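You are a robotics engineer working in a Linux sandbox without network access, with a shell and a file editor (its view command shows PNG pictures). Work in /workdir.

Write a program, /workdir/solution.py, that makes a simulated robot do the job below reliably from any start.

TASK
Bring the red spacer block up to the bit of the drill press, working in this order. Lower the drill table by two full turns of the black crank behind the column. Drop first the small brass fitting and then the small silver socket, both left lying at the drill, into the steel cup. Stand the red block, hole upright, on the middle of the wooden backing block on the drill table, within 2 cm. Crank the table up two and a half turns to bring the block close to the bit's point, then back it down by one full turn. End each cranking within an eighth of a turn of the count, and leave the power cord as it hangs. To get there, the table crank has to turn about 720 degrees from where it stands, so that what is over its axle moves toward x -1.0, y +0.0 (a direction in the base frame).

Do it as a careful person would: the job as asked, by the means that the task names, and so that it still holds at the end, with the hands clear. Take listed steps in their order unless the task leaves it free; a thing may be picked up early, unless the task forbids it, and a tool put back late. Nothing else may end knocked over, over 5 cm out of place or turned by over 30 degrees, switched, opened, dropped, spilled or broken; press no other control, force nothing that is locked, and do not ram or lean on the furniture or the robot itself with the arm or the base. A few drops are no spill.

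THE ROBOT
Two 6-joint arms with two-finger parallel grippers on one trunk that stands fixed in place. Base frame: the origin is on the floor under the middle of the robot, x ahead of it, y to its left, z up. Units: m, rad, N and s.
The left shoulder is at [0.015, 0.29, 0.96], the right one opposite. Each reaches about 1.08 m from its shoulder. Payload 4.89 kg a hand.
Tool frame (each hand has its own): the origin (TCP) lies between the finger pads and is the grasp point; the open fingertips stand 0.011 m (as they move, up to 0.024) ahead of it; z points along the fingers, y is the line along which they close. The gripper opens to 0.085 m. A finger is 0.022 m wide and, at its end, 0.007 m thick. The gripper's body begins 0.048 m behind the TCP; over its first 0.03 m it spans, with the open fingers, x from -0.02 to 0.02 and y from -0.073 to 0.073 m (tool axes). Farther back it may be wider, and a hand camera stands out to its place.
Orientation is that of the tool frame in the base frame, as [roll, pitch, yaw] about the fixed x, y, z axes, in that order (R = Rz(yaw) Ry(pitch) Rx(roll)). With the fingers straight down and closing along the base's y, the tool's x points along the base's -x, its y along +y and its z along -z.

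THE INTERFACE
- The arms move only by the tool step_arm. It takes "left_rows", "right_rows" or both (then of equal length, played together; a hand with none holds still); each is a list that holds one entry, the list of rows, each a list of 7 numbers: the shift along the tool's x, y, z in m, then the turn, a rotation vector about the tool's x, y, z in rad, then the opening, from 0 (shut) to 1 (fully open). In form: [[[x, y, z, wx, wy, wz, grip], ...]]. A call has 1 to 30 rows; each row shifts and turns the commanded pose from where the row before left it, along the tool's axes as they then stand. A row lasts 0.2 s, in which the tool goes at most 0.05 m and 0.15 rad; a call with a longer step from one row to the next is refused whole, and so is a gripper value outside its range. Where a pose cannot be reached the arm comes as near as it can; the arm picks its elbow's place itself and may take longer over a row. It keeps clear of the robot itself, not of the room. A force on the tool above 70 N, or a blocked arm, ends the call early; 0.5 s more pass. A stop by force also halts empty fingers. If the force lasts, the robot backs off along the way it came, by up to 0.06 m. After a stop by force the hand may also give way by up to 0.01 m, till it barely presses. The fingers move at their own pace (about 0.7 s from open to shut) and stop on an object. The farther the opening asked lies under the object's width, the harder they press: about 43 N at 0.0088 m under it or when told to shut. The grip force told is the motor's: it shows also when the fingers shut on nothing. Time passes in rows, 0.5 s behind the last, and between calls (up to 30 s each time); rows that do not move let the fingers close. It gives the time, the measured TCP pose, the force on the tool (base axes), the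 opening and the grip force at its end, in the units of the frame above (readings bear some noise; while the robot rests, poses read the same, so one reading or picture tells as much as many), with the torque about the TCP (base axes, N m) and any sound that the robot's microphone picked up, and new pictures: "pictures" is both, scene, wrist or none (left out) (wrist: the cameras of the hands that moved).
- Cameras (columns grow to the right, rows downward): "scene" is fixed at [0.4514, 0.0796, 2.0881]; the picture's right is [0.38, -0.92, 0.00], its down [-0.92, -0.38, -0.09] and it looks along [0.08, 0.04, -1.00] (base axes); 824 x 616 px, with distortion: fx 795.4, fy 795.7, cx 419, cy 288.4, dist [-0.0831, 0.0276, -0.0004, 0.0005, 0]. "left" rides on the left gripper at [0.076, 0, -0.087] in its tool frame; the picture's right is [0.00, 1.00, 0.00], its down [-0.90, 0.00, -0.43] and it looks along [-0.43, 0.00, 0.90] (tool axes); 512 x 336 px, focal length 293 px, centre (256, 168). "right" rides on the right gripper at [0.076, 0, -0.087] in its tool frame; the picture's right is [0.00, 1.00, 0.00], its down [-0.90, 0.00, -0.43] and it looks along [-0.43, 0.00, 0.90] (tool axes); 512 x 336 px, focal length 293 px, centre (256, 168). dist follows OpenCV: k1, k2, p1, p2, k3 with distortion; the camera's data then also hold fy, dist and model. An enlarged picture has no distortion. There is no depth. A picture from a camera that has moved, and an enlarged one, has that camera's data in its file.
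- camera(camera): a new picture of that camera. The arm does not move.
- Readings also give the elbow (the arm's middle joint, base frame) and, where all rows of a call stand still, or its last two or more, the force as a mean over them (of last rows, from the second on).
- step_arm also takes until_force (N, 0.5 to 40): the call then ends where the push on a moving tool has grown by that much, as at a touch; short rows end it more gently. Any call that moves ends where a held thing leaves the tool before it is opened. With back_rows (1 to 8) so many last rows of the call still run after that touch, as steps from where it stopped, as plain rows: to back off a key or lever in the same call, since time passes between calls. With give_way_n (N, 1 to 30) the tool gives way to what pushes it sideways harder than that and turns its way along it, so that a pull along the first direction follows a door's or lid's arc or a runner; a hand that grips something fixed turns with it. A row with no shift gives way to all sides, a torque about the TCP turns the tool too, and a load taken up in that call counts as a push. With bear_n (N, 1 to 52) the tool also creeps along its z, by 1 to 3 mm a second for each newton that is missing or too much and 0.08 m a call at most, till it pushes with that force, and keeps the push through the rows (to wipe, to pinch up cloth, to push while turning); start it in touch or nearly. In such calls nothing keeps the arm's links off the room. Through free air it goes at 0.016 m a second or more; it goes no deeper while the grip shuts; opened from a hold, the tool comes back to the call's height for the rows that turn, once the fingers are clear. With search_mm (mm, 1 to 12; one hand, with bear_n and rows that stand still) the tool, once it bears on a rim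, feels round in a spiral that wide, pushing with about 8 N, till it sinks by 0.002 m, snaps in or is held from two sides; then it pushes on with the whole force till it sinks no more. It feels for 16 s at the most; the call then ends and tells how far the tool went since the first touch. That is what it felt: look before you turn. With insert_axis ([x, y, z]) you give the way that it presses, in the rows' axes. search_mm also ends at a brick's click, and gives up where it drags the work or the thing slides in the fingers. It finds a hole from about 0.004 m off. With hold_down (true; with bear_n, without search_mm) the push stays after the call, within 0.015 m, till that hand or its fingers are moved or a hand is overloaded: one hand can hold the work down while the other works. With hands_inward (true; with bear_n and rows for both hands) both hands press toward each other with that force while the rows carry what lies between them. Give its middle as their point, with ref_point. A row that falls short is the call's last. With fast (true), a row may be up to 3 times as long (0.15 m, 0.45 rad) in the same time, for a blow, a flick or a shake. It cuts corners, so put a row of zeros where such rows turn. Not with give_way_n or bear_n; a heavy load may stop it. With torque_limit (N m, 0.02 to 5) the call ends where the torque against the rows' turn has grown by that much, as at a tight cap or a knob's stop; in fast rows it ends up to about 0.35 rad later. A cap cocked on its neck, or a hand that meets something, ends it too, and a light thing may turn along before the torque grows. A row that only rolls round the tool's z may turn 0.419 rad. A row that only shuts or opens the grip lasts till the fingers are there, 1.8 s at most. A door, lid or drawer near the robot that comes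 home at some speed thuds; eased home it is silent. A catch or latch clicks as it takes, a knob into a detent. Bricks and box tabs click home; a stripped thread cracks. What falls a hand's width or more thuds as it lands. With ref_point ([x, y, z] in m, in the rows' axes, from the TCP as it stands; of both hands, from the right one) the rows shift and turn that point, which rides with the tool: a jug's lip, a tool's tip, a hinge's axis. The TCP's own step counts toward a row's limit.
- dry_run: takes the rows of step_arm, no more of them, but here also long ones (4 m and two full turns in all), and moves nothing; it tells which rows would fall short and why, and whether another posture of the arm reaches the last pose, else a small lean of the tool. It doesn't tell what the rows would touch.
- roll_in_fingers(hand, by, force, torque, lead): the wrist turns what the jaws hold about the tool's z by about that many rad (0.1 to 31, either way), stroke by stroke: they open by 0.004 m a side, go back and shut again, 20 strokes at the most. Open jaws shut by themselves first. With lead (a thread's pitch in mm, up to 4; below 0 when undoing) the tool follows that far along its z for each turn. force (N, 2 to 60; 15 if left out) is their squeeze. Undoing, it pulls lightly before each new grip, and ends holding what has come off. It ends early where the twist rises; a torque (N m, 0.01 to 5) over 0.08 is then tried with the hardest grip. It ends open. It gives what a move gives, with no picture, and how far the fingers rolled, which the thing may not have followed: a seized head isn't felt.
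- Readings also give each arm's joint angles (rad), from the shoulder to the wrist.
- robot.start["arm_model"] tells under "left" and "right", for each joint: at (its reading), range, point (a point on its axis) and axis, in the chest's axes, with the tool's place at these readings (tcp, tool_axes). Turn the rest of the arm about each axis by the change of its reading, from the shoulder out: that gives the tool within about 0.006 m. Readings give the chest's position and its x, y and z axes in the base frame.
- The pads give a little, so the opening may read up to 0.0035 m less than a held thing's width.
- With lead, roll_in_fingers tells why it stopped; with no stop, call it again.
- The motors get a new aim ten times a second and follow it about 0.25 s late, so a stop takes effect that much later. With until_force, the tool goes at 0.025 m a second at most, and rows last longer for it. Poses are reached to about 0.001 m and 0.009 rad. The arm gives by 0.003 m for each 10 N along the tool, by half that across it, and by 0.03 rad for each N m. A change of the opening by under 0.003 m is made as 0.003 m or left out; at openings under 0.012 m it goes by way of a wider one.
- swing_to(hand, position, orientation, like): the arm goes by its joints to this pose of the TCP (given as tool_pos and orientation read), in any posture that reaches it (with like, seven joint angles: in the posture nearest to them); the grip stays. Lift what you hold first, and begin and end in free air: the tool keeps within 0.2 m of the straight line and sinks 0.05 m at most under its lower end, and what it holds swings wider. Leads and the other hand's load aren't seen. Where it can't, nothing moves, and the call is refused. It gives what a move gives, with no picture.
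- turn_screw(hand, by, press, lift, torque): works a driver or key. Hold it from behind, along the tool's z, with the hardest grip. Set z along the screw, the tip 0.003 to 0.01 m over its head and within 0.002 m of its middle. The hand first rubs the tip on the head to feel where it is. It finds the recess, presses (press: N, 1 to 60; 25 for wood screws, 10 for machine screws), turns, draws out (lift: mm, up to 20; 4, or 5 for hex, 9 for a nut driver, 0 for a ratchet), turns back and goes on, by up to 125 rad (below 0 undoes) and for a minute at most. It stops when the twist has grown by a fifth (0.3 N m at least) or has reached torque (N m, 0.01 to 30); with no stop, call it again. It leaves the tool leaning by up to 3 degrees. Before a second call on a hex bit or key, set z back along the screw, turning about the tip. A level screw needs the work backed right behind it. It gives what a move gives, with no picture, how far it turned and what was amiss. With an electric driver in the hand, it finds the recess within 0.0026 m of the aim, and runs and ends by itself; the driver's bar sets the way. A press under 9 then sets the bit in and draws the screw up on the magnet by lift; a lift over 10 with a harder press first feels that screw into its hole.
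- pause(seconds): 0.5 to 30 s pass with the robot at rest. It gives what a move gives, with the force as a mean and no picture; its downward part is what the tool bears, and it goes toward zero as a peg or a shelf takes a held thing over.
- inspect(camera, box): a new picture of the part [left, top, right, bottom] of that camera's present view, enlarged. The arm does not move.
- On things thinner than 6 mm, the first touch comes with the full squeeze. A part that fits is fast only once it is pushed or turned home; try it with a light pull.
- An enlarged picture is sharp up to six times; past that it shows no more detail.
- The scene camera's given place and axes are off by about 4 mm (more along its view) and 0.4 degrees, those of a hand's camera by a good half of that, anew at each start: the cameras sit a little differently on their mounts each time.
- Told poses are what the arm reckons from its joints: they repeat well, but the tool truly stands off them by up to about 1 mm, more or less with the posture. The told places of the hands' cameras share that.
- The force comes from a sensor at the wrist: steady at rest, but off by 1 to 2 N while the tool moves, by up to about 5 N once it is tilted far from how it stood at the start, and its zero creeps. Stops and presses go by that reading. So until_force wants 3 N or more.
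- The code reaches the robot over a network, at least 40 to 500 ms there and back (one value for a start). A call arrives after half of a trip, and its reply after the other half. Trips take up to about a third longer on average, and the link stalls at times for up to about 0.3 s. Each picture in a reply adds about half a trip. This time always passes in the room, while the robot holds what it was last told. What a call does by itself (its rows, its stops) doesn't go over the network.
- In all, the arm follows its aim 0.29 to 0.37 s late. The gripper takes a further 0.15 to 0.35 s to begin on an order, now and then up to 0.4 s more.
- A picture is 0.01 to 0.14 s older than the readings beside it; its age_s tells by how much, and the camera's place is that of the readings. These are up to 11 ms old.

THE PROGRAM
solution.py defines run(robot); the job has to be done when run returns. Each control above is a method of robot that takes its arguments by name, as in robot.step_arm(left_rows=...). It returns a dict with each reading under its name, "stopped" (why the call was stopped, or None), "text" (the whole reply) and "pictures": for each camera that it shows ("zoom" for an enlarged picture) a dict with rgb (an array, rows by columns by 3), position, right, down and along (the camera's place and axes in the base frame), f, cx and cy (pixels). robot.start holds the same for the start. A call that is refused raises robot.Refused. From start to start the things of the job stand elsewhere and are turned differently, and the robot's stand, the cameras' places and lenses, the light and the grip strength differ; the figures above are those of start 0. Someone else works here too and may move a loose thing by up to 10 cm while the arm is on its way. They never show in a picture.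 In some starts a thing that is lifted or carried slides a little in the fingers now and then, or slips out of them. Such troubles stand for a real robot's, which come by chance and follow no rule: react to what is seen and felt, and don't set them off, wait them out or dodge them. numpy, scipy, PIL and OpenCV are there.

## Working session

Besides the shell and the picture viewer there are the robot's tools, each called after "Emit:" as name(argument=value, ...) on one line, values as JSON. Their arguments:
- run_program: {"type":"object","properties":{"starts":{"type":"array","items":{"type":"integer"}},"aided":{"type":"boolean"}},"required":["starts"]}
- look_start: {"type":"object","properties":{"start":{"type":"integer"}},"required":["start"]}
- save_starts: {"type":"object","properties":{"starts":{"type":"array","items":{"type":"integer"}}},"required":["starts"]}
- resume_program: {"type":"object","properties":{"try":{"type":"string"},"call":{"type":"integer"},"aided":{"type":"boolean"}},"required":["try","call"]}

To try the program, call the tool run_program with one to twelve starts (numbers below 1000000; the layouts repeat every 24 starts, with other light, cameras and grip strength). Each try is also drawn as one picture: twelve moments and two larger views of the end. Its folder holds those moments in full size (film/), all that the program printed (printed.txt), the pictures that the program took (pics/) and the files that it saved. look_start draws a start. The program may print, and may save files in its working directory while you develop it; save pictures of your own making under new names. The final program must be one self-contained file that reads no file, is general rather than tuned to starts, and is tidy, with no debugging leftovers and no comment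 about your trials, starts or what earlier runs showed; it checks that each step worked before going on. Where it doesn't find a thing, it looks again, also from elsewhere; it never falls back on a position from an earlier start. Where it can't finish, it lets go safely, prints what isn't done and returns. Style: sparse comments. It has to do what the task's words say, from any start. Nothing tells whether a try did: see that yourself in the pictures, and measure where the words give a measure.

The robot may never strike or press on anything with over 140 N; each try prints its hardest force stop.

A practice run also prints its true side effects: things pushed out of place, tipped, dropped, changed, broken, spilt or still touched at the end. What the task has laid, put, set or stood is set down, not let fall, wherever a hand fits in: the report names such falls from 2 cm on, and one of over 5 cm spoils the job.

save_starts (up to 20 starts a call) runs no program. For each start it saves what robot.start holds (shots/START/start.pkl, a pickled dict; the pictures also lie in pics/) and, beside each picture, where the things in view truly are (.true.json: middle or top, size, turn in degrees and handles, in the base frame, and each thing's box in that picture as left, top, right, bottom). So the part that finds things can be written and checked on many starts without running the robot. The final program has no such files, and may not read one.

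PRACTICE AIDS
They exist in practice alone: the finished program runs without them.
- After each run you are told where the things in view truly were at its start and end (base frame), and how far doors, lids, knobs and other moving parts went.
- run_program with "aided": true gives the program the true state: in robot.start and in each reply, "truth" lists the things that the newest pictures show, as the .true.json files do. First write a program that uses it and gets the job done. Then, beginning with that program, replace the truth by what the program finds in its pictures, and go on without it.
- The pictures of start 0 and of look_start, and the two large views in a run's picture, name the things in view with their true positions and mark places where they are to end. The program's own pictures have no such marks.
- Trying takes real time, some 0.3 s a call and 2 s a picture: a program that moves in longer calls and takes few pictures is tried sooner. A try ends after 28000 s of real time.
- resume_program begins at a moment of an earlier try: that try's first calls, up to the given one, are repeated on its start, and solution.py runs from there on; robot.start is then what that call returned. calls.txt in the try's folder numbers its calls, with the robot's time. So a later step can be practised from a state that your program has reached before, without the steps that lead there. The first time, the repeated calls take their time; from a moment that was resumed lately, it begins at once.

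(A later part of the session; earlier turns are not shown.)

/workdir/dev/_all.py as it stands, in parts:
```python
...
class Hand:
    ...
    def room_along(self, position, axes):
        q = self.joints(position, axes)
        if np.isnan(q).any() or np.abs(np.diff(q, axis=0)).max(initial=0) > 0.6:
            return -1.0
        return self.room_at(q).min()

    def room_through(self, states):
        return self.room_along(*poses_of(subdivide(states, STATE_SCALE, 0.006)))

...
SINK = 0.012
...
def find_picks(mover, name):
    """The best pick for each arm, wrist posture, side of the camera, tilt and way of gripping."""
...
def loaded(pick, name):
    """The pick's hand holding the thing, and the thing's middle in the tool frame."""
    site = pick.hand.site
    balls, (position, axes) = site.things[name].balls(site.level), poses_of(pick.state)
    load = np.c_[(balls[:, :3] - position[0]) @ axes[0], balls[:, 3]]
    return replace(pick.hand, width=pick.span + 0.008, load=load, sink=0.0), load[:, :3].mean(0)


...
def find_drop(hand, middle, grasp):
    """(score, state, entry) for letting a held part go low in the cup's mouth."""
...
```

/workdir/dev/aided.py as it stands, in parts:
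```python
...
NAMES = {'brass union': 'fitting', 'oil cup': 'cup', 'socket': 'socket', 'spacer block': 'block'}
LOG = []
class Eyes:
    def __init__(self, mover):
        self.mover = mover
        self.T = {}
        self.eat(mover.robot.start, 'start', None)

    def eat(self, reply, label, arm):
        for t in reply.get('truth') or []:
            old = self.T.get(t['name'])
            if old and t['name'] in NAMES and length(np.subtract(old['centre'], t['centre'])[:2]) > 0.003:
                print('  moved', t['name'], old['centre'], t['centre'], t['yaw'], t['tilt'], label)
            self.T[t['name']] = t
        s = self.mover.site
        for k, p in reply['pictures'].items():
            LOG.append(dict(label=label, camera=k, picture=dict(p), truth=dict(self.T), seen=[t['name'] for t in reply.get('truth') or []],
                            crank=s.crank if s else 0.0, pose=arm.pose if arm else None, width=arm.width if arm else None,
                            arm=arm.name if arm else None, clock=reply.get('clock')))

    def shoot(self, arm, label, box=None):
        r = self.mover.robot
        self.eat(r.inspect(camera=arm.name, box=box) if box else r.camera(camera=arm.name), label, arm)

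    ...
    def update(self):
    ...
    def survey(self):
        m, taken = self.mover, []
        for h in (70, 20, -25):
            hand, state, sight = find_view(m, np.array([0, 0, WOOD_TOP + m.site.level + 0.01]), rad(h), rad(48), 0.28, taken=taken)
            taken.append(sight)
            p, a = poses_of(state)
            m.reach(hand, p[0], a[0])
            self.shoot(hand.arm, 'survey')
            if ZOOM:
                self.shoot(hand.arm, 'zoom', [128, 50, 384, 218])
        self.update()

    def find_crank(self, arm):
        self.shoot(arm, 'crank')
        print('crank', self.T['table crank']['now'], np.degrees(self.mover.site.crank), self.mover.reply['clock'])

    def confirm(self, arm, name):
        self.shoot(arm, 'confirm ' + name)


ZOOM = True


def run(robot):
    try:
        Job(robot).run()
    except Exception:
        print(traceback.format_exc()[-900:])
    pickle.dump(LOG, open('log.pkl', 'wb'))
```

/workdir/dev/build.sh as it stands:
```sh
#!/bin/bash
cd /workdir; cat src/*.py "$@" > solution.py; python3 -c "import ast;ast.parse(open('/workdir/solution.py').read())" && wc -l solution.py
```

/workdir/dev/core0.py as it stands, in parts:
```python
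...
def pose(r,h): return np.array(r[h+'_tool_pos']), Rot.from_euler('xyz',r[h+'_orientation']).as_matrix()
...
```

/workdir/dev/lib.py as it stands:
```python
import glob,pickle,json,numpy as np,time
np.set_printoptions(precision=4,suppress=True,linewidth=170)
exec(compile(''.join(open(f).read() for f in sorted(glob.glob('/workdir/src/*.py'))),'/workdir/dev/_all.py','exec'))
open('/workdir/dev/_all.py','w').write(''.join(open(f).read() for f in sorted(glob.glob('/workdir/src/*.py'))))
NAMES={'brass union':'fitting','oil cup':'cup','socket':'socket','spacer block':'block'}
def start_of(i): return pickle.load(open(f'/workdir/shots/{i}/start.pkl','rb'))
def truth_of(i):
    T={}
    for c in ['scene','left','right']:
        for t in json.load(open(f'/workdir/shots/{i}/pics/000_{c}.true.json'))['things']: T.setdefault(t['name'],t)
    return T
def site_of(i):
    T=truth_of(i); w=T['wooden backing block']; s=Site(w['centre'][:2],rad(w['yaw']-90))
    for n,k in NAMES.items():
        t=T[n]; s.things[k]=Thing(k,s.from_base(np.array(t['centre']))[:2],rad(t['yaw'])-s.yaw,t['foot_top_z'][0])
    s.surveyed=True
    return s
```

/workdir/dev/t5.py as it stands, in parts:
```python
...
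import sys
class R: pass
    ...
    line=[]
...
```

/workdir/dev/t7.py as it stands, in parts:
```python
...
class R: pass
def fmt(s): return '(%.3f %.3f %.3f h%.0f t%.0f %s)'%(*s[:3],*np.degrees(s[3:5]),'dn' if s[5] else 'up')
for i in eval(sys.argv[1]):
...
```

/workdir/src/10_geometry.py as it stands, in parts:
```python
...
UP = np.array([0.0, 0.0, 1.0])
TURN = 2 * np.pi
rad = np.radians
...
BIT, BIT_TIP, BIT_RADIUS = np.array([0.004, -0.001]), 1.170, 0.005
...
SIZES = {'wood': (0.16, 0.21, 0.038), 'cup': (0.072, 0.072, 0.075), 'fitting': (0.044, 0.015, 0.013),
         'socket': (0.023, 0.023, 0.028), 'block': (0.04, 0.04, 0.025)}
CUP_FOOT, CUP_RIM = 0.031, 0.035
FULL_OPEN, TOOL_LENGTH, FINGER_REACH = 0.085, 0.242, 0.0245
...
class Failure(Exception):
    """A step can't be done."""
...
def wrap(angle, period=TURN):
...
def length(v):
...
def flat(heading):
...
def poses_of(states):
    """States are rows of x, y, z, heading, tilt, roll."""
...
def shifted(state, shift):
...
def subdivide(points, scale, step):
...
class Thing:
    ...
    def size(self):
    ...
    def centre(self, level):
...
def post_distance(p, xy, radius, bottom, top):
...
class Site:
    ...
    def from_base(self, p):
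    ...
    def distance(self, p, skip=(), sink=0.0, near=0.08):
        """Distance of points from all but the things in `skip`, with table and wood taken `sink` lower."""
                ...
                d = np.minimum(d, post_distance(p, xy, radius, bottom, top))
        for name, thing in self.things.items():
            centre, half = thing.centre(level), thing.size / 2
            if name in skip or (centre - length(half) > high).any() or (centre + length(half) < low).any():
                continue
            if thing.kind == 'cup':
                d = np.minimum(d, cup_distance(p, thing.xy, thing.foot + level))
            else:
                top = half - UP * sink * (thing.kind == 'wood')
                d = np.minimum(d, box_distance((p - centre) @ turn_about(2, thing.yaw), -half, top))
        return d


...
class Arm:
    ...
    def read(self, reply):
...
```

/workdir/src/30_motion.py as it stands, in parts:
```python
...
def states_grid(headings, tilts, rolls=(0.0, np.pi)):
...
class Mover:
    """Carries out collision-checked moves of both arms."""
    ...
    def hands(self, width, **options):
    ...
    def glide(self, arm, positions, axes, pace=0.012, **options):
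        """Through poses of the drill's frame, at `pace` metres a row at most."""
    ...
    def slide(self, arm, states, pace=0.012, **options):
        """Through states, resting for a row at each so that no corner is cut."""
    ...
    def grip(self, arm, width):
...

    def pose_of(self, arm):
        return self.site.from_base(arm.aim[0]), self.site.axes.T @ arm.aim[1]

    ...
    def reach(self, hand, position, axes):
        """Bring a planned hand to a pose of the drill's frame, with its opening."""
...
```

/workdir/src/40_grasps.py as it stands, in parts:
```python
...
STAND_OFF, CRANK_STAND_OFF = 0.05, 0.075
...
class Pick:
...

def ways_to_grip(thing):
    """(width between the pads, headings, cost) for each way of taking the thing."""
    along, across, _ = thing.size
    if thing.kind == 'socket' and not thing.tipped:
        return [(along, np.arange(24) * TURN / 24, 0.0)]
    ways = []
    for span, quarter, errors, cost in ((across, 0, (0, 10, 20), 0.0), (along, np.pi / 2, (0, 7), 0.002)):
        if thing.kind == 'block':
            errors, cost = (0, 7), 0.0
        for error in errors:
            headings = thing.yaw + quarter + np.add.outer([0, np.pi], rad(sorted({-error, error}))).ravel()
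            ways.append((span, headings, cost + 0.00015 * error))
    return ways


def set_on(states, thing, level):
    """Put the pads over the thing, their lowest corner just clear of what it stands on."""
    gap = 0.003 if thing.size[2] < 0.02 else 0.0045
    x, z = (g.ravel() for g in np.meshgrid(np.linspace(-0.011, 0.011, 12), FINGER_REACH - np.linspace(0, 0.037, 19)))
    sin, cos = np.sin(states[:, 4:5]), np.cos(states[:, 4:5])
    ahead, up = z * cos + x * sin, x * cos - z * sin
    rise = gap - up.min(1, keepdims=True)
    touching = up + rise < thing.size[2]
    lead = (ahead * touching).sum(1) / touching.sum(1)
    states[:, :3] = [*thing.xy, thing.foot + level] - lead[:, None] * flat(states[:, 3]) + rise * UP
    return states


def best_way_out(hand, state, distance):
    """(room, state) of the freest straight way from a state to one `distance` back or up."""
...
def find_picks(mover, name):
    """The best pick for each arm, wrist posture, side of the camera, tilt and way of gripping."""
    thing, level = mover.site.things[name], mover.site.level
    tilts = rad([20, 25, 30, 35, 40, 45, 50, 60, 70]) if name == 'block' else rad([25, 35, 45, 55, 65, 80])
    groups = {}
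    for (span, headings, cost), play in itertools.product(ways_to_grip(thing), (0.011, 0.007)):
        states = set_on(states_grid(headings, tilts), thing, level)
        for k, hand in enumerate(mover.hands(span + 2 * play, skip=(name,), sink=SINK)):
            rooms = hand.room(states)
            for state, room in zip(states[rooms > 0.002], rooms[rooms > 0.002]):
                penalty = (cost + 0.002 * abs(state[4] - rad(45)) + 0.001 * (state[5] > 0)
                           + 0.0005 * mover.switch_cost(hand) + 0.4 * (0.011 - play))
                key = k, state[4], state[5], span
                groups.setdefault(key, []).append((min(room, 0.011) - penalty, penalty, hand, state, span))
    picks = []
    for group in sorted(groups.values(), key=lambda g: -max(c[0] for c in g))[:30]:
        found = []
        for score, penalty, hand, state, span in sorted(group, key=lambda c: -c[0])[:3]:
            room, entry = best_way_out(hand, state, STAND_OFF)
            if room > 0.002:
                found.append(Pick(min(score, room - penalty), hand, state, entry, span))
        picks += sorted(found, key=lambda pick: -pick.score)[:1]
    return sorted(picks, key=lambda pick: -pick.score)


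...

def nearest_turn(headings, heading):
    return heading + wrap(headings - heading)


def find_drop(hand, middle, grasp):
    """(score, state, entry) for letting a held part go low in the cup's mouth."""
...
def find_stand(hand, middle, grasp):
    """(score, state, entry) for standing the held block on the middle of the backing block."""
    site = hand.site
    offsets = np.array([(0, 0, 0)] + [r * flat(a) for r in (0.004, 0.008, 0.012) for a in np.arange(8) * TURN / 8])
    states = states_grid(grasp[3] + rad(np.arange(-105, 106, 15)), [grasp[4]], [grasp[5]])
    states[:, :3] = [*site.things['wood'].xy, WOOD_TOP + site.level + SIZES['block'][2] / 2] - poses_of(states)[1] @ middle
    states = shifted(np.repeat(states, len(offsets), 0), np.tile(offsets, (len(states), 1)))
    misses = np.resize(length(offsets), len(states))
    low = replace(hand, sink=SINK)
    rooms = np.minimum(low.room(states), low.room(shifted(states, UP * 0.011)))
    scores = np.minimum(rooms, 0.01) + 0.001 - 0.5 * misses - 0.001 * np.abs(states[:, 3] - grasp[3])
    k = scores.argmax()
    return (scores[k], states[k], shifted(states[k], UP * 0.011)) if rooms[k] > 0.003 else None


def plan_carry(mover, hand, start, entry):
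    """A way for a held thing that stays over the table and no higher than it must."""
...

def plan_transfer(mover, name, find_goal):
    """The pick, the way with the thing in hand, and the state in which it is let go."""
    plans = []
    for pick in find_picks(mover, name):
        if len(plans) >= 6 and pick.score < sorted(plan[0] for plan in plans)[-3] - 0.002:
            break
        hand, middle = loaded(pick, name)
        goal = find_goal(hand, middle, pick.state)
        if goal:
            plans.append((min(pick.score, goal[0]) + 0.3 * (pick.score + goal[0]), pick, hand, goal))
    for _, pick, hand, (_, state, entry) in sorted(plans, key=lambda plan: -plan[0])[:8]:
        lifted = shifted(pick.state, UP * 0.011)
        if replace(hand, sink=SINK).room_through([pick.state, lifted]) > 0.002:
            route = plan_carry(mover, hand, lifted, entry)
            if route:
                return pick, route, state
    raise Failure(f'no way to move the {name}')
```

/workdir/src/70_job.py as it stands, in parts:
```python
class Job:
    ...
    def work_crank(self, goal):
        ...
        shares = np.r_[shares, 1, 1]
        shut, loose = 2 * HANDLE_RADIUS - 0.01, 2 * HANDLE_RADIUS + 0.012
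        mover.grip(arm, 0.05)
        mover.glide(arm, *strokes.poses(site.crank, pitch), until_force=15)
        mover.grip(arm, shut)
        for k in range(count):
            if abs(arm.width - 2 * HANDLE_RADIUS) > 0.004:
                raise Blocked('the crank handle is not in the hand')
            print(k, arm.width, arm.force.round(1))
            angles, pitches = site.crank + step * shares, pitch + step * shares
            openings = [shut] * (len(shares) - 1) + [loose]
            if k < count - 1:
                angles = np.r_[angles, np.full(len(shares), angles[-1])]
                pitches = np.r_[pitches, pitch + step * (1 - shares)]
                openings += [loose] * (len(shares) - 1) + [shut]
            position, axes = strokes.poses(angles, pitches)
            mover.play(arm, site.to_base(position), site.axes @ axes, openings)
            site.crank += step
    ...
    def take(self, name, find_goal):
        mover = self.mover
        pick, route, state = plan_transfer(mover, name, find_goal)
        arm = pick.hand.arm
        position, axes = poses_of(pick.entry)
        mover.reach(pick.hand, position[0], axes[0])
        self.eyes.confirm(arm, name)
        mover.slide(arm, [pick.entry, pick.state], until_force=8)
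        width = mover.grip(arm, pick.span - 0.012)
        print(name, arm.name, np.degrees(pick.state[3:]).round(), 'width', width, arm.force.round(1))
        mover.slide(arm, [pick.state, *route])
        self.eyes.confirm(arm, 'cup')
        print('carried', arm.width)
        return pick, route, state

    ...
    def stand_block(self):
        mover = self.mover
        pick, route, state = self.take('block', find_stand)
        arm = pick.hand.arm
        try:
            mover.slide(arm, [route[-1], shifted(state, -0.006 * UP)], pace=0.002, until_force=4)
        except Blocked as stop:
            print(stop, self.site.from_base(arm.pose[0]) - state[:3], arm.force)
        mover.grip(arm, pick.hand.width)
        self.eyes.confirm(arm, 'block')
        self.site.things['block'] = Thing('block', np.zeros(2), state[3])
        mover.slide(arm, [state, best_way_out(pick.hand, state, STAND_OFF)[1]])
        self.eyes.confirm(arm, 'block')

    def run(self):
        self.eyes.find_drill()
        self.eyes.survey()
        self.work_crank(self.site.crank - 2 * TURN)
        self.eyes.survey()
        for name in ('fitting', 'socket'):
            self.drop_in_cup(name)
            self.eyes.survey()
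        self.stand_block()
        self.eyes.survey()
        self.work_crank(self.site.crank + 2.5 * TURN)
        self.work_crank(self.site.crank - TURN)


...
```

View /workdir/dev/v.png

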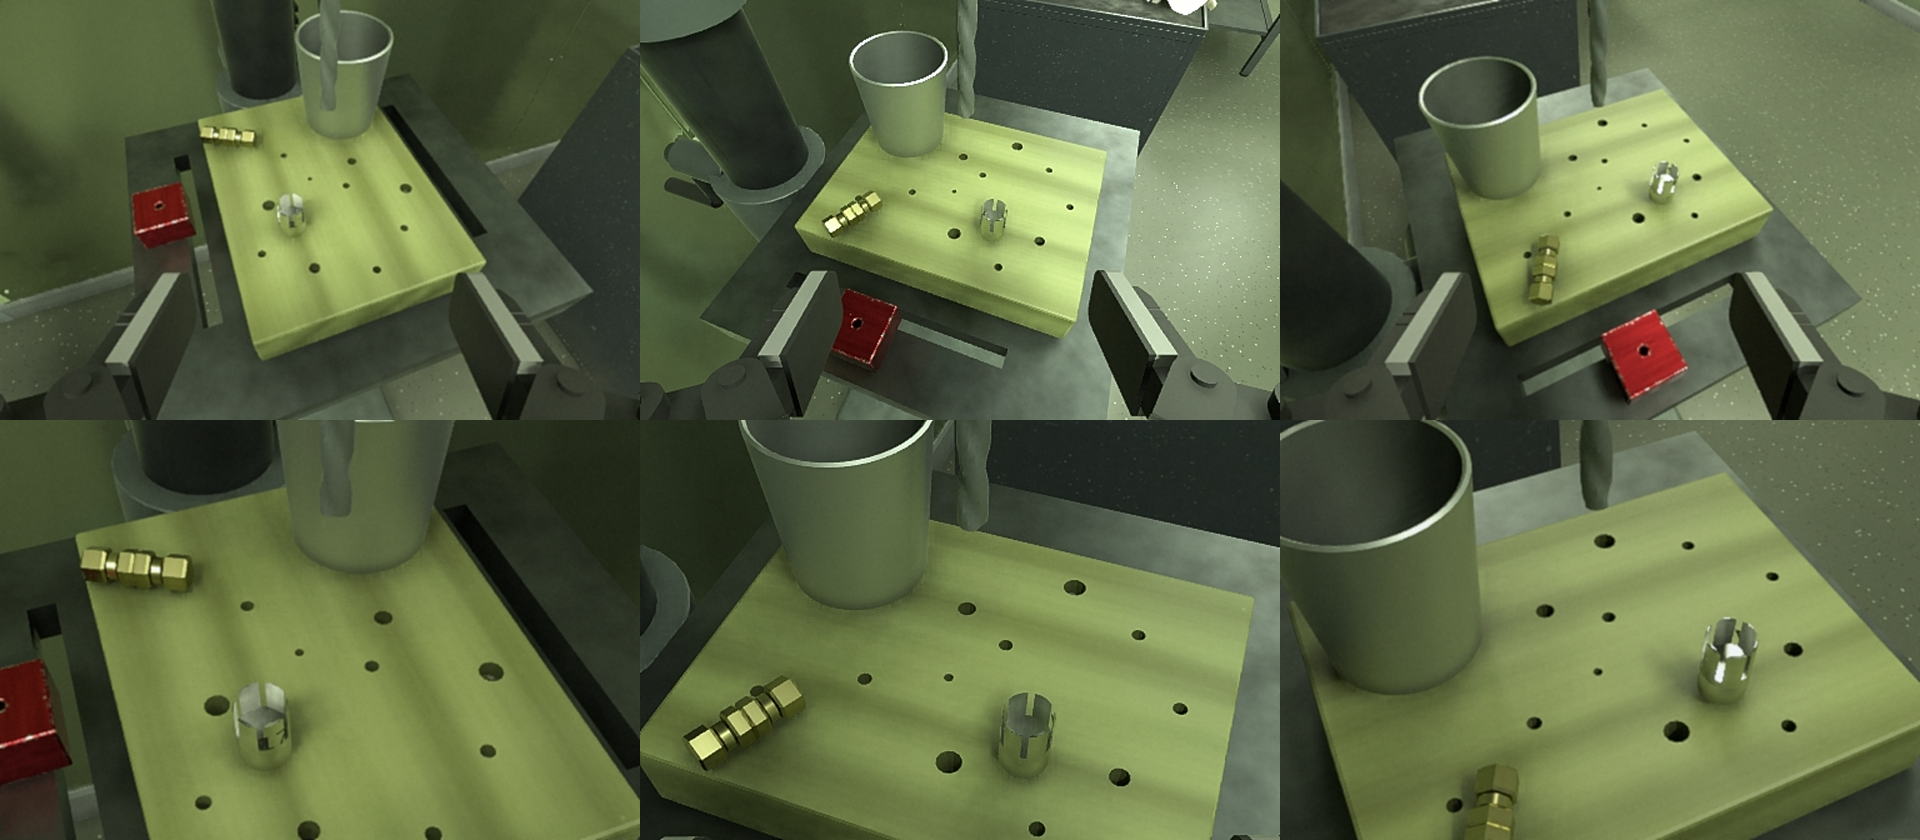

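```bash
cd /workdir; python3 - <<'E'
import re
p='src/40_grasps.py'; s=open(p).read()
a=s.index('def ways_to_grip'); b=s.index('def set_on')
s=s[:a]+'''def ways_to_grip(thing):
    """(width between the pads, headings, offset along the thing, cost) for each way of taking it."""
    along, across, _ = thing.size
    if thing.kind == 'socket' and not thing.tipped:
        return [(along, np.arange(24) * TURN / 24, 0.0, 0.0)]
    ways = [(across, 0, (0, 7), (0.0,), 0.0), (along, np.pi / 2, (0, 7), (0.0,), 0.002 * (thing.kind != 'block'))]
    if thing.kind == 'fitting':
        ways[0] = across, 0, (0, 10, 20), (0.0, -0.007, 0.007), 0.0
    return [(span, thing.yaw + quarter + np.add.outer([0, np.pi], rad(sorted({-error, error}))).ravel(), offset,
             cost + 0.00015 * error + 0.15 * abs(offset))
            for span, quarter, errors, offsets, cost in ways for error in errors for offset in offsets]


'''+s[b:]
s=s.replace('''    for (span, headings, cost), play in itertools.product(ways_to_grip(thing), (0.011, 0.007)):
        states = set_on(states_grid(headings, tilts), thing, level)
''','''    plays = (0.011, 0.0), (0.008, 0.0), (0.008, -0.003), (0.008, 0.003)
    for (span, headings, offset, cost), (play, aside) in itertools.product(ways_to_grip(thing), plays):
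        states = set_on(states_grid(headings, tilts), thing, level)
        states = shifted(states, offset * flat(thing.yaw) + aside * flat(states[:, 3] + np.pi / 2))
''')
s=s.replace("+ 0.4 * (0.011 - play))","+ 0.4 * (0.011 - play + abs(aside)))")
s=s.replace("rad([25, 35, 45, 55, 65, 80])","rad([25, 32, 39, 46, 55, 65, 80])")
s=s.replace("key=lambda c: -c[0])[:3]:","key=lambda c: -c[0])[:4]:")
s=s.replace('''def nearest_turn(headings, heading):
    return heading + wrap(headings - heading)


''','')
s+='''

def cup_path(site, goal):
    """Turns and foot places that take the cup to `goal`, its rim dipping under the bit if it stands round it."""
    cup = site.things['cup']
    out = np.r_[(goal - BIT) / length(goal - BIT), 0.0]
    rim, edge = cup.size[2] * UP - CUP_RIM * out, -CUP_FOOT * out
    first, last = cup.xy + rim[:2], goal + rim[:2]
    keys = [(*first, 0, 0), (*first, 0, 0.004), (*last, 0, 0.004)]
    if length(cup.xy - BIT) < CUP_RIM:
        keys[2:2] = [(*BIT - 0.022 * out[:2], rad(36), 0.004), (*last, rad(36), 0.004)]
    keys = subdivide(np.array(keys), np.array([1, 1, 0.07, 1]), 0.004)
    turns = Rotation.from_rotvec(keys[:, 2:3] * np.cross(out, UP)).as_matrix()
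    return turns, np.c_[keys[:, :2] - (turns @ rim)[:, :2], cup.foot + site.level + keys[:, 3] - (turns @ edge)[:, 2]]


def plan_cup_move(mover):
    """The pick and the tool's poses that set the cup just far enough aside to free the middle."""
    site = mover.site
    cup = site.things['cup']
    shell = np.array([(CUP_FOOT + (CUP_RIM - CUP_FOOT) * s) * flat(a) + s * cup.size[2] * UP
                      for s in np.linspace(0, 1, 7) for a in np.arange(24) * TURN / 24])
    states = states_grid(np.arange(24) * TURN / 24, rad([10, 20, 30, 40]))
    states[:, :3] = [*cup.xy, cup.foot + site.level + 0.045]
    grips = [(hand, states[hand.room(states) > 0.004]) for hand in mover.hands(FULL_OPEN)]
    options = []
    for goal in BIT + 0.052 * flat(np.arange(24) * TURN / 24)[:, :2]:
        if length(goal - cup.xy) > 0.043 or length(goal) < 0.048 or abs(goal[0]) > 0.056:
            continue
        turns, feet = cup_path(site, goal)
        clear = site.distance(feet[:, None] + shell @ turns.transpose(0, 2, 1), ('cup',), 0.02).min()
        for hand, starts in grips if clear > 0.004 else []:
            for state in starts:
                position, axes = poses_of(state)
                path = feet + turns @ (position[0] - feet[0]), turns @ axes[0]
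                room = replace(hand, width=0.068, skip=('cup',)).room_along(path[0][::3], path[1][::3])
                score = min(room, 0.012) + min(clear, 0.008) - 0.2 * length(goal - cup.xy) - 0.001 * (state[5] > 0)
                if room > 0.004:
                    options.append((score, hand, state, path, goal))
    for score, hand, state, path, goal in sorted(options, key=lambda option: -option[0])[:20]:
        room, entry = best_way_out(hand, state, STAND_OFF + 0.02)
        if room > 0.003:
            return Pick(score, hand, state, entry, 0.067), path, goal
    raise Failure('no way to set the cup aside')
'''
open(p,'w').write(s)
p='src/10_geometry.py'; s=open(p).read()
s=s.replace('''            else:
                top = half - UP''','''            elif thing.kind == 'socket' and not thing.tipped:
                d = np.minimum(d, post_distance(p, thing.xy, half[0], centre[2] - half[2], centre[2] + half[2]))
            else:
                top = half - UP''')
s=s.replace("'socket': (0.023, 0.023, 0.028)","'socket': (0.022, 0.022, 0.028)")
open(p,'w').write(s)
p='src/70_job.py'; s=open(p).read()
s=s.replace('''    def run(self):''','''    def set_cup_aside(self):
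        mover = self.mover
        pick, path, goal = plan_cup_move(mover)
        arm = pick.hand.arm
        position, axes = poses_of(pick.entry)
        mover.reach(pick.hand, position[0], axes[0])
        self.eyes.confirm(arm, 'cup')
        mover.slide(arm, [pick.entry, pick.state], until_force=8)
        print('cup width', mover.grip(arm, pick.span - 0.012), arm.force)
        mover.glide(arm, *path, pace=0.006, until_force=12)
        self.eyes.confirm(arm, 'cup')
        state = np.r_[path[0][-1], pick.state[3:]]
        mover.set_down(arm, state, 0.008)
        mover.grip(arm, FULL_OPEN)
        self.site.things['cup'].xy = goal
        mover.slide(arm, [state, best_way_out(pick.hand, state, STAND_OFF + 0.02)[1]])

    def run(self):''')
s=s.replace('''        for name in ('fitting', 'socket'):''','''        if length(self.site.things['cup'].xy) < 0.047:
            self.set_cup_aside()
            self.eyes.survey()
        for name in ('fitting', 'socket'):''')
s=s.replace('''        try:
            mover.slide(arm, [route[-1], shifted(state, -0.006 * UP)], pace=0.002, until_force=4)
        except Blocked as stop:
            print(stop, self.site.from_base(arm.pose[0]) - state[:3], arm.force)
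''','''        print('set down', mover.set_down(arm, route[-1], 0.018))
''')
s=s.replace("            print(k, arm.width, arm.force.round(1))\n","")
open(p,'w').write(s)
p='src/30_motion.py'; s=open(p).read()
s=s.replace('''    def pose_of(self''','''    def set_down(self, arm, state, depth):
        """Sink from a state till the load is borne; how far that was, or None without a touch."""
        try:
            self.slide(arm, [state, shifted(state, -depth * UP)], pace=0.002, until_force=4)
        except Blocked:
            return state[2] - arm.pose[0][2]
        return None

    def pose_of(self''')
open(p,'w').write(s)
E
cat > dev/t8.py <<'E'
exec(open('/workdir/dev/lib.py').read())
class R: pass
r=R(); r.start=start_of(22); m=Mover(r); m.site=site_of(22); m.site.crank=-2*TURN; m.active=m.arms[0]
t=time.time(); pick,path,goal=plan_cup_move(m); print(pick.score,pick.hand.arm.name,pick.state[:3],np.degrees(pick.state[3:]),pick.entry[:3],goal,length(goal-m.site.things['cup'].xy),len(path[0]),time.time()-t)
print({k:(t.xy.round(3).tolist(),round(np.degrees(t.yaw))) for k,t in m.site.things.items()})
E
export OMP_NUM_THREADS=1; python3 dev/t8.py & python3 dev/t5.py "(1,)" "[3,23,2,22]"; wait
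```

```text
0.012079582787631517 right [ 0.016 -0.016  1.146] [60. 20.  0.] [-0.0169 -0.073   1.1699] [ 0.0408 -0.0378] 0.03297641821708618 35 0.8249132633209229
{'wood': ([0.0, 0.0], 0), 'fitting': ([0.057, 0.086], 158), 'cup': ([0.016, -0.016], -119), 'socket': ([-0.068, -0.068], -110), 'block': ([-0.125, 0.029], 90)}
3 FAIL no way to move the fitting 1.3s
3 socket right 1 w0.022/0.044 (-0.028 -0.027 1.129 h0 t39 up) sc 0.0103 n 5 rr 0.009 (0.028 0.054 1.204 h-15 t30 up) room 0.009 5.5s
3 block left 1 w0.040/0.062 (-0.134 0.029 1.091 h360 t35 up) sc 0.0107 n 3 rr 0.010 (-0.010 -0.006 1.129 h405 t35 up) room 0.011 2.8s
23 fitting right 1 w0.044/0.066 (-0.023 0.016 1.124 h325 t25 up) sc 0.0058 n 3 rr 0.009 (0.041 0.077 1.209 h355 t30 up) room 0.013 7.3s
23 socket right 1 w0.022/0.044 (-0.028 -0.046 1.131 h0 t46 dn) sc 0.0095 n 4 rr 0.008 (0.042 0.076 1.206 h0 t40 dn) room 0.008 2.9s
23 block right 1 w0.040/0.062 (-0.134 0.029 1.091 h360 t35 up) sc 0.0102 n 3 rr 0.010 (-0.009 0.000 1.129 h360 t35 up) room 0.011 3.1s
2 fitting right 1 w0.044/0.066 (-0.029 -0.003 1.128 h79 t39 dn) sc 0.0073 n 5 rr 0.009 (0.042 0.077 1.212 h-11 t40 dn) room 0.014 15.2s
2 socket left 1 w0.022/0.044 (-0.020 0.050 1.128 h0 t32 up) sc 0.0105 n 3 rr 0.010 (0.044 0.075 1.204 h0 t30 up) room 0.010 2.6s
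2 block left 1 w0.040/0.062 (-0.134 0.029 1.091 h360 t35 up) sc 0.0107 n 3 rr 0.010 (-0.009 0.000 1.129 h360 t35 up) room 0.011 2.8s
22 fitting left 1 w0.015/0.037 (0.047 0.086 1.129 h358 t46 up) sc 0.0080 n 5 rr 0.005 (0.027 -0.049 1.189 h373 t30 up) room 0.004 9.6s
22 socket right 1 w0.022/0.044 (-0.074 -0.072 1.128 h30 t32 up) sc 0.0100 n 3 rr 0.008 (0.037 -0.049 1.205 h30 t40 up) room 0.008 2.4s
22 block right 1 w0.040/0.062 (-0.134 0.029 1.091 h360 t35 up) sc 0.0102 n 3 rr 0.010 (-0.006 0.010 1.129 h315 t35 up) room 0.011 7.4s
```

```bash
cd /workdir; cat > dev/t6.py <<'E'
exec(open('/workdir/dev/lib.py').read())
import sys
class R: pass
def fmt(s): return '(%.3f %.3f %.3f h%.0f t%.0f %s)'%(*s[:3],*np.degrees(s[3:5]),'dn' if s[5] else 'up')
Mover.FLIPS=(1,)
for i in (3,23):
    r=R(); r.start=start_of(i); m=Mover(r); m.site=site_of(i); m.site.crank=-2*TURN; m.active=m.arms[0]
    for p in find_picks(m,'fitting')[:9]:
        h,mid=loaded(p,'fitting'); g=find_drop(h,mid,p.state)
        lift=replace(h,sink=SINK).room_through([p.state,shifted(p.state,UP*0.011)])
        print(i,p.hand.arm.name,'%.4f'%p.score,p.span,'%.3f'%p.hand.width,fmt(p.state),'room %.4f'%p.hand.room(p.state)[0],(p.entry-p.state)[:3].round(3),g and ('%.4f'%g[0],fmt(g[1])),'lift %.4f %.4f'%(lift,h.room(shifted(p.state,UP*0.011))[0]))
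E
OMP_NUM_THREADS=1 python3 dev/t6.py
```

```text
3 left 0.0028 0.015 0.037 (0.022 -0.022 1.126 h8 t32 up) room 0.0047 [-0.042 -0.006  0.026] ('0.0071', '(0.030 0.056 1.191 h-37 t40 up)') lift -0.0006 -0.0006
3 left 0.0018 0.015 0.037 (0.022 -0.022 1.126 h8 t32 dn) room 0.0047 [-0.042 -0.006  0.026] ('0.0075', '(0.029 0.054 1.191 h-22 t40 dn)') lift -0.0006 -0.0006
3 right 0.0013 0.015 0.037 (0.022 -0.022 1.126 h8 t32 dn) room 0.0047 [-0.042 -0.006  0.026] ('0.0068', '(0.026 0.055 1.199 h-22 t30 dn)') lift -0.0006 -0.0006
3 left 0.0012 0.015 0.037 (0.015 -0.021 1.128 h8 t39 up) room 0.0039 [-0.038 -0.005  0.031] ('0.0064', '(0.024 0.062 1.202 h-37 t40 up)') lift -0.0001 -0.0001
3 left 0.0005 0.015 0.037 (0.015 -0.021 1.128 h8 t39 dn) room 0.0043 [-0.038 -0.005  0.031] ('0.0072', '(0.020 0.054 1.202 h-7 t40 dn)') lift -0.0001 -0.0001
3 right -0.0000 0.015 0.037 (0.015 -0.021 1.128 h8 t39 dn) room 0.0043 [-0.038 -0.005  0.031] ('0.0072', '(0.020 0.054 1.202 h-7 t40 dn)') lift -0.0001 -0.0001
23 left 0.0063 0.044 0.066 (-0.023 0.016 1.124 h325 t25 up) room 0.0100 [-0.037  0.026  0.021] None lift 0.0105 0.0095
23 left 0.0061 0.044 0.066 (-0.023 0.016 1.126 h325 t32 up) room 0.0096 [-0.035  0.024  0.026] None lift 0.0105 0.0095
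23 right 0.0061 0.015 0.037 (-0.015 -0.001 1.128 h82 t39 up) room 0.0098 [-0.005 -0.038  0.031] ('0.0060', '(0.041 0.077 1.192 h-8 t40 up)') lift 0.0029 0.0029
23 left 0.0060 0.044 0.066 (-0.022 0.015 1.128 h325 t39 up) room 0.0093 [-0.032  0.022  0.031] None lift 0.0105 0.0095
23 right 0.0059 0.015 0.037 (-0.016 -0.000 1.129 h72 t46 dn) room 0.0090 [-0.011 -0.033  0.036] ('0.0058', '(0.040 0.076 1.192 h-3 t40 dn)') lift 0.0011 0.0011
23 right 0.0058 0.044 0.066 (-0.023 0.016 1.124 h325 t25 up) room 0.0100 [-0.037  0.026  0.021] ('0.0059', '(0.041 0.077 1.209 h355 t30 up)') lift 0.0105 0.0095
23 right 0.0056 0.044 0.066 (-0.023 0.016 1.126 h325 t32 up) room 0.0096 [-0.035  0.024  0.026] ('0.0060', '(0.040 0.077 1.209 h355 t30 up)') lift 0.0105 0.0095
23 right 0.0055 0.044 0.066 (-0.022 0.015 1.128 h325 t39 up) room 0.0093 [-0.032  0.022  0.031] ('0.0059', '(0.038 0.077 1.210 h355 t30 up)') lift 0.0105 0.0095
23 right 0.0054 0.044 0.066 (-0.022 0.015 1.129 h325 t46 up) room 0.0090 [-0.028  0.02   0.036] ('0.0057', '(0.036 0.077 1.209 h355 t30 up)') lift 0.0086 0.0086
```

```bash
cd /workdir; python3 - <<'E'
p='src/40_grasps.py'; s=open(p).read()
a=s.index('def plan_transfer'); b=s.index('def cup_path')
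s=s[:a]+'''def find_lift(hand, state):
    """(room, state) just off the surface: straight up, or lower and to one side where something is overhead."""
    lifts = [(0.008 * UP, 0.0)] + [(0.006 * UP + 0.012 * flat(a), 0.002) for a in np.arange(12) * TURN / 12]
    options = []
    for lift, cost in lifts:
        room = replace(hand, sink=SINK).room_through([state, shifted(state, lift)])
        options.append((min(room, 0.01) - cost, shifted(state, lift)))
        if room > 0.008:
            break
    return max(options, key=lambda option: option[0])


def plan_transfer(mover, name, find_goal):
    """The pick, the way with the thing in hand, and the state in which it is let go."""
    plans = []
    for pick in find_picks(mover, name):
        if len(plans) >= 6 and pick.score < sorted(plan[0] for plan in plans)[-3] - 0.002:
            break
        hand, middle = loaded(pick, name)
        room, lifted = find_lift(hand, pick.state)
        goal = find_goal(hand, middle, pick.state) if room > 0 else None
        if goal:
            plans.append((min(pick.score, goal[0], room) + 0.3 * (pick.score + goal[0]), pick, hand, lifted, goal))
    for _, pick, hand, lifted, (_, state, entry) in sorted(plans, key=lambda plan: -plan[0])[:8]:
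        route = plan_carry(mover, hand, lifted, entry)
        if route:
            return pick, route, state
    raise Failure(f'no way to move the {name}')


'''+s[b:]
s=s.replace("low.room(shifted(states, UP * 0.011)))","low.room(shifted(states, UP * 0.008)))").replace("shifted(states[k], UP * 0.011))","shifted(states[k], UP * 0.008))")
open(p,'w').write(s)
E
export OMP_NUM_THREADS=1; python3 dev/t5.py "(1,)" "[3,2]" & python3 dev/t5.py "(1,)" "[23,22]"; wait
```

```text
23 fitting right 1 w0.044/0.066 (-0.023 0.016 1.124 h325 t25 up) sc 0.0058 n 4 rr 0.006 (0.041 0.077 1.209 h355 t30 up) room 0.013 4.4s
23 socket right 1 w0.022/0.044 (-0.028 -0.046 1.131 h0 t46 dn) sc 0.0095 n 5 rr 0.007 (0.042 0.076 1.206 h0 t40 dn) room 0.008 3.5s
23 block right 1 w0.040/0.062 (-0.134 0.029 1.092 h360 t40 up) sc 0.0103 n 3 rr 0.007 (-0.009 0.000 1.130 h360 t40 up) room 0.011 3.1s
22 fitting left 1 w0.015/0.037 (0.047 0.086 1.129 h358 t46 up) sc 0.0080 n 5 rr 0.005 (0.027 -0.049 1.189 h373 t30 up) room 0.004 11.0s
22 socket right 1 w0.022/0.044 (-0.074 -0.072 1.128 h30 t32 up) sc 0.0100 n 3 rr 0.007 (0.037 -0.049 1.205 h30 t40 up) room 0.008 3.2s
22 block right 1 w0.040/0.062 (-0.133 0.029 1.093 h360 t45 up) sc 0.0105 n 3 rr 0.005 (-0.007 0.004 1.131 h330 t45 up) room 0.005 9.5s
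3 fitting left 1 w0.015/0.037 (0.022 -0.022 1.126 h8 t32 dn) sc 0.0018 n 5 rr 0.001 (0.029 0.054 1.191 h-22 t40 dn) room 0.008 5.8s
3 socket right 1 w0.022/0.044 (-0.028 -0.027 1.129 h0 t39 up) sc 0.0103 n 4 rr 0.007 (0.028 0.054 1.204 h-15 t30 up) room 0.009 6.9s
3 block left 1 w0.040/0.062 (-0.134 0.029 1.092 h360 t40 up) sc 0.0108 n 3 rr 0.007 (-0.010 -0.006 1.130 h405 t40 up) room 0.011 3.2s
2 fitting right 1 w0.044/0.066 (-0.029 -0.003 1.128 h79 t39 dn) sc 0.0073 n 4 rr 0.007 (0.042 0.077 1.212 h-11 t40 dn) room 0.014 18.8s
2 socket left 1 w0.022/0.044 (-0.020 0.050 1.128 h0 t32 up) sc 0.0105 n 3 rr 0.007 (0.044 0.075 1.204 h0 t30 up) room 0.010 1.8s
2 block left 1 w0.040/0.062 (-0.134 0.029 1.092 h360 t40 up) sc 0.0108 n 3 rr 0.007 (-0.009 0.000 1.130 h360 t40 up) room 0.011 1.8s
```

```bash
cd /workdir; python3 - <<'E'
p='dev/aided.py'; s=open(p).read()
s=s.replace('''            if ZOOM:
                self.shoot(hand.arm, 'zoom', [128, 50, 384, 218])
        self.update()''','''            if self.n == 1:
                p = LOG[-1]['picture']
                c = (np.array(self.T['brass union']['centre']) - p['position']) @ np.array([p['right'], p['down'], p['along']]).T
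                u, v = np.clip(c[:2] / c[2] * p['f'] + (p['cx'], p['cy']), (64, 42), (448, 294)).astype(int).tolist()
                self.shoot(hand.arm, 'zoom', [u - 64, v - 42, u + 64, v + 42])
        self.n += 1
        self.update()''')
s=s.replace("        self.T = {}\n","        self.T = {}\n        self.n = 0\n")
s=s.replace("ZOOM = True\n","""ERR = []
_note = Mover.note
def note(self, reply):
    _note(self, reply)
    ERR.append([np.r_[a.pose[0] - a.aim[0], Rotation.from_matrix(a.pose[1] @ a.aim[1].T).as_rotvec(), a.force, bool(reply['stopped'])] for a in self.arms])
Mover.note = note
""")
s=s.replace("    pickle.dump(LOG","    np.save('err.npy', np.array(ERR))\n    pickle.dump(LOG")
s=s.replace("""        print('crank', self.T['table crank']['now'], np.degrees(self.mover.site.crank), self.mover.reply['clock'])\n""","")
s=s.replace("""            if old and t['name'] in NAMES and length(np.subtract(old['centre'], t['centre'])[:2]) > 0.003:
                print('  moved', t['name'], old['centre'], t['centre'], t['yaw'], t['tilt'], label)""","""            if old and t['name'] in NAMES and length(np.subtract(old['centre'], t['centre'])[:2]) > 0.003 and (t['name'] == 'oil cup' or label != 'confirm cup'):
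                print('  moved', t['name'], np.subtract(t['centre'], old['centre']).round(3), t['tilt'], label, self.n)""")
open(p,'w').write(s)
p='src/70_job.py'; s=open(p).read()
s=s.replace("""        print(name, arm.name, np.degrees(pick.state[3:]).round(), 'width', width, arm.force.round(1))\n""","")
s=s.replace("print('carried', arm.width)","print(name, arm.name, np.degrees(pick.state[3:]).round(), width, arm.width)")
open(p,'w').write(s)
E
dev/build.sh dev/aided.py
```

```text
1050 solution.py
```

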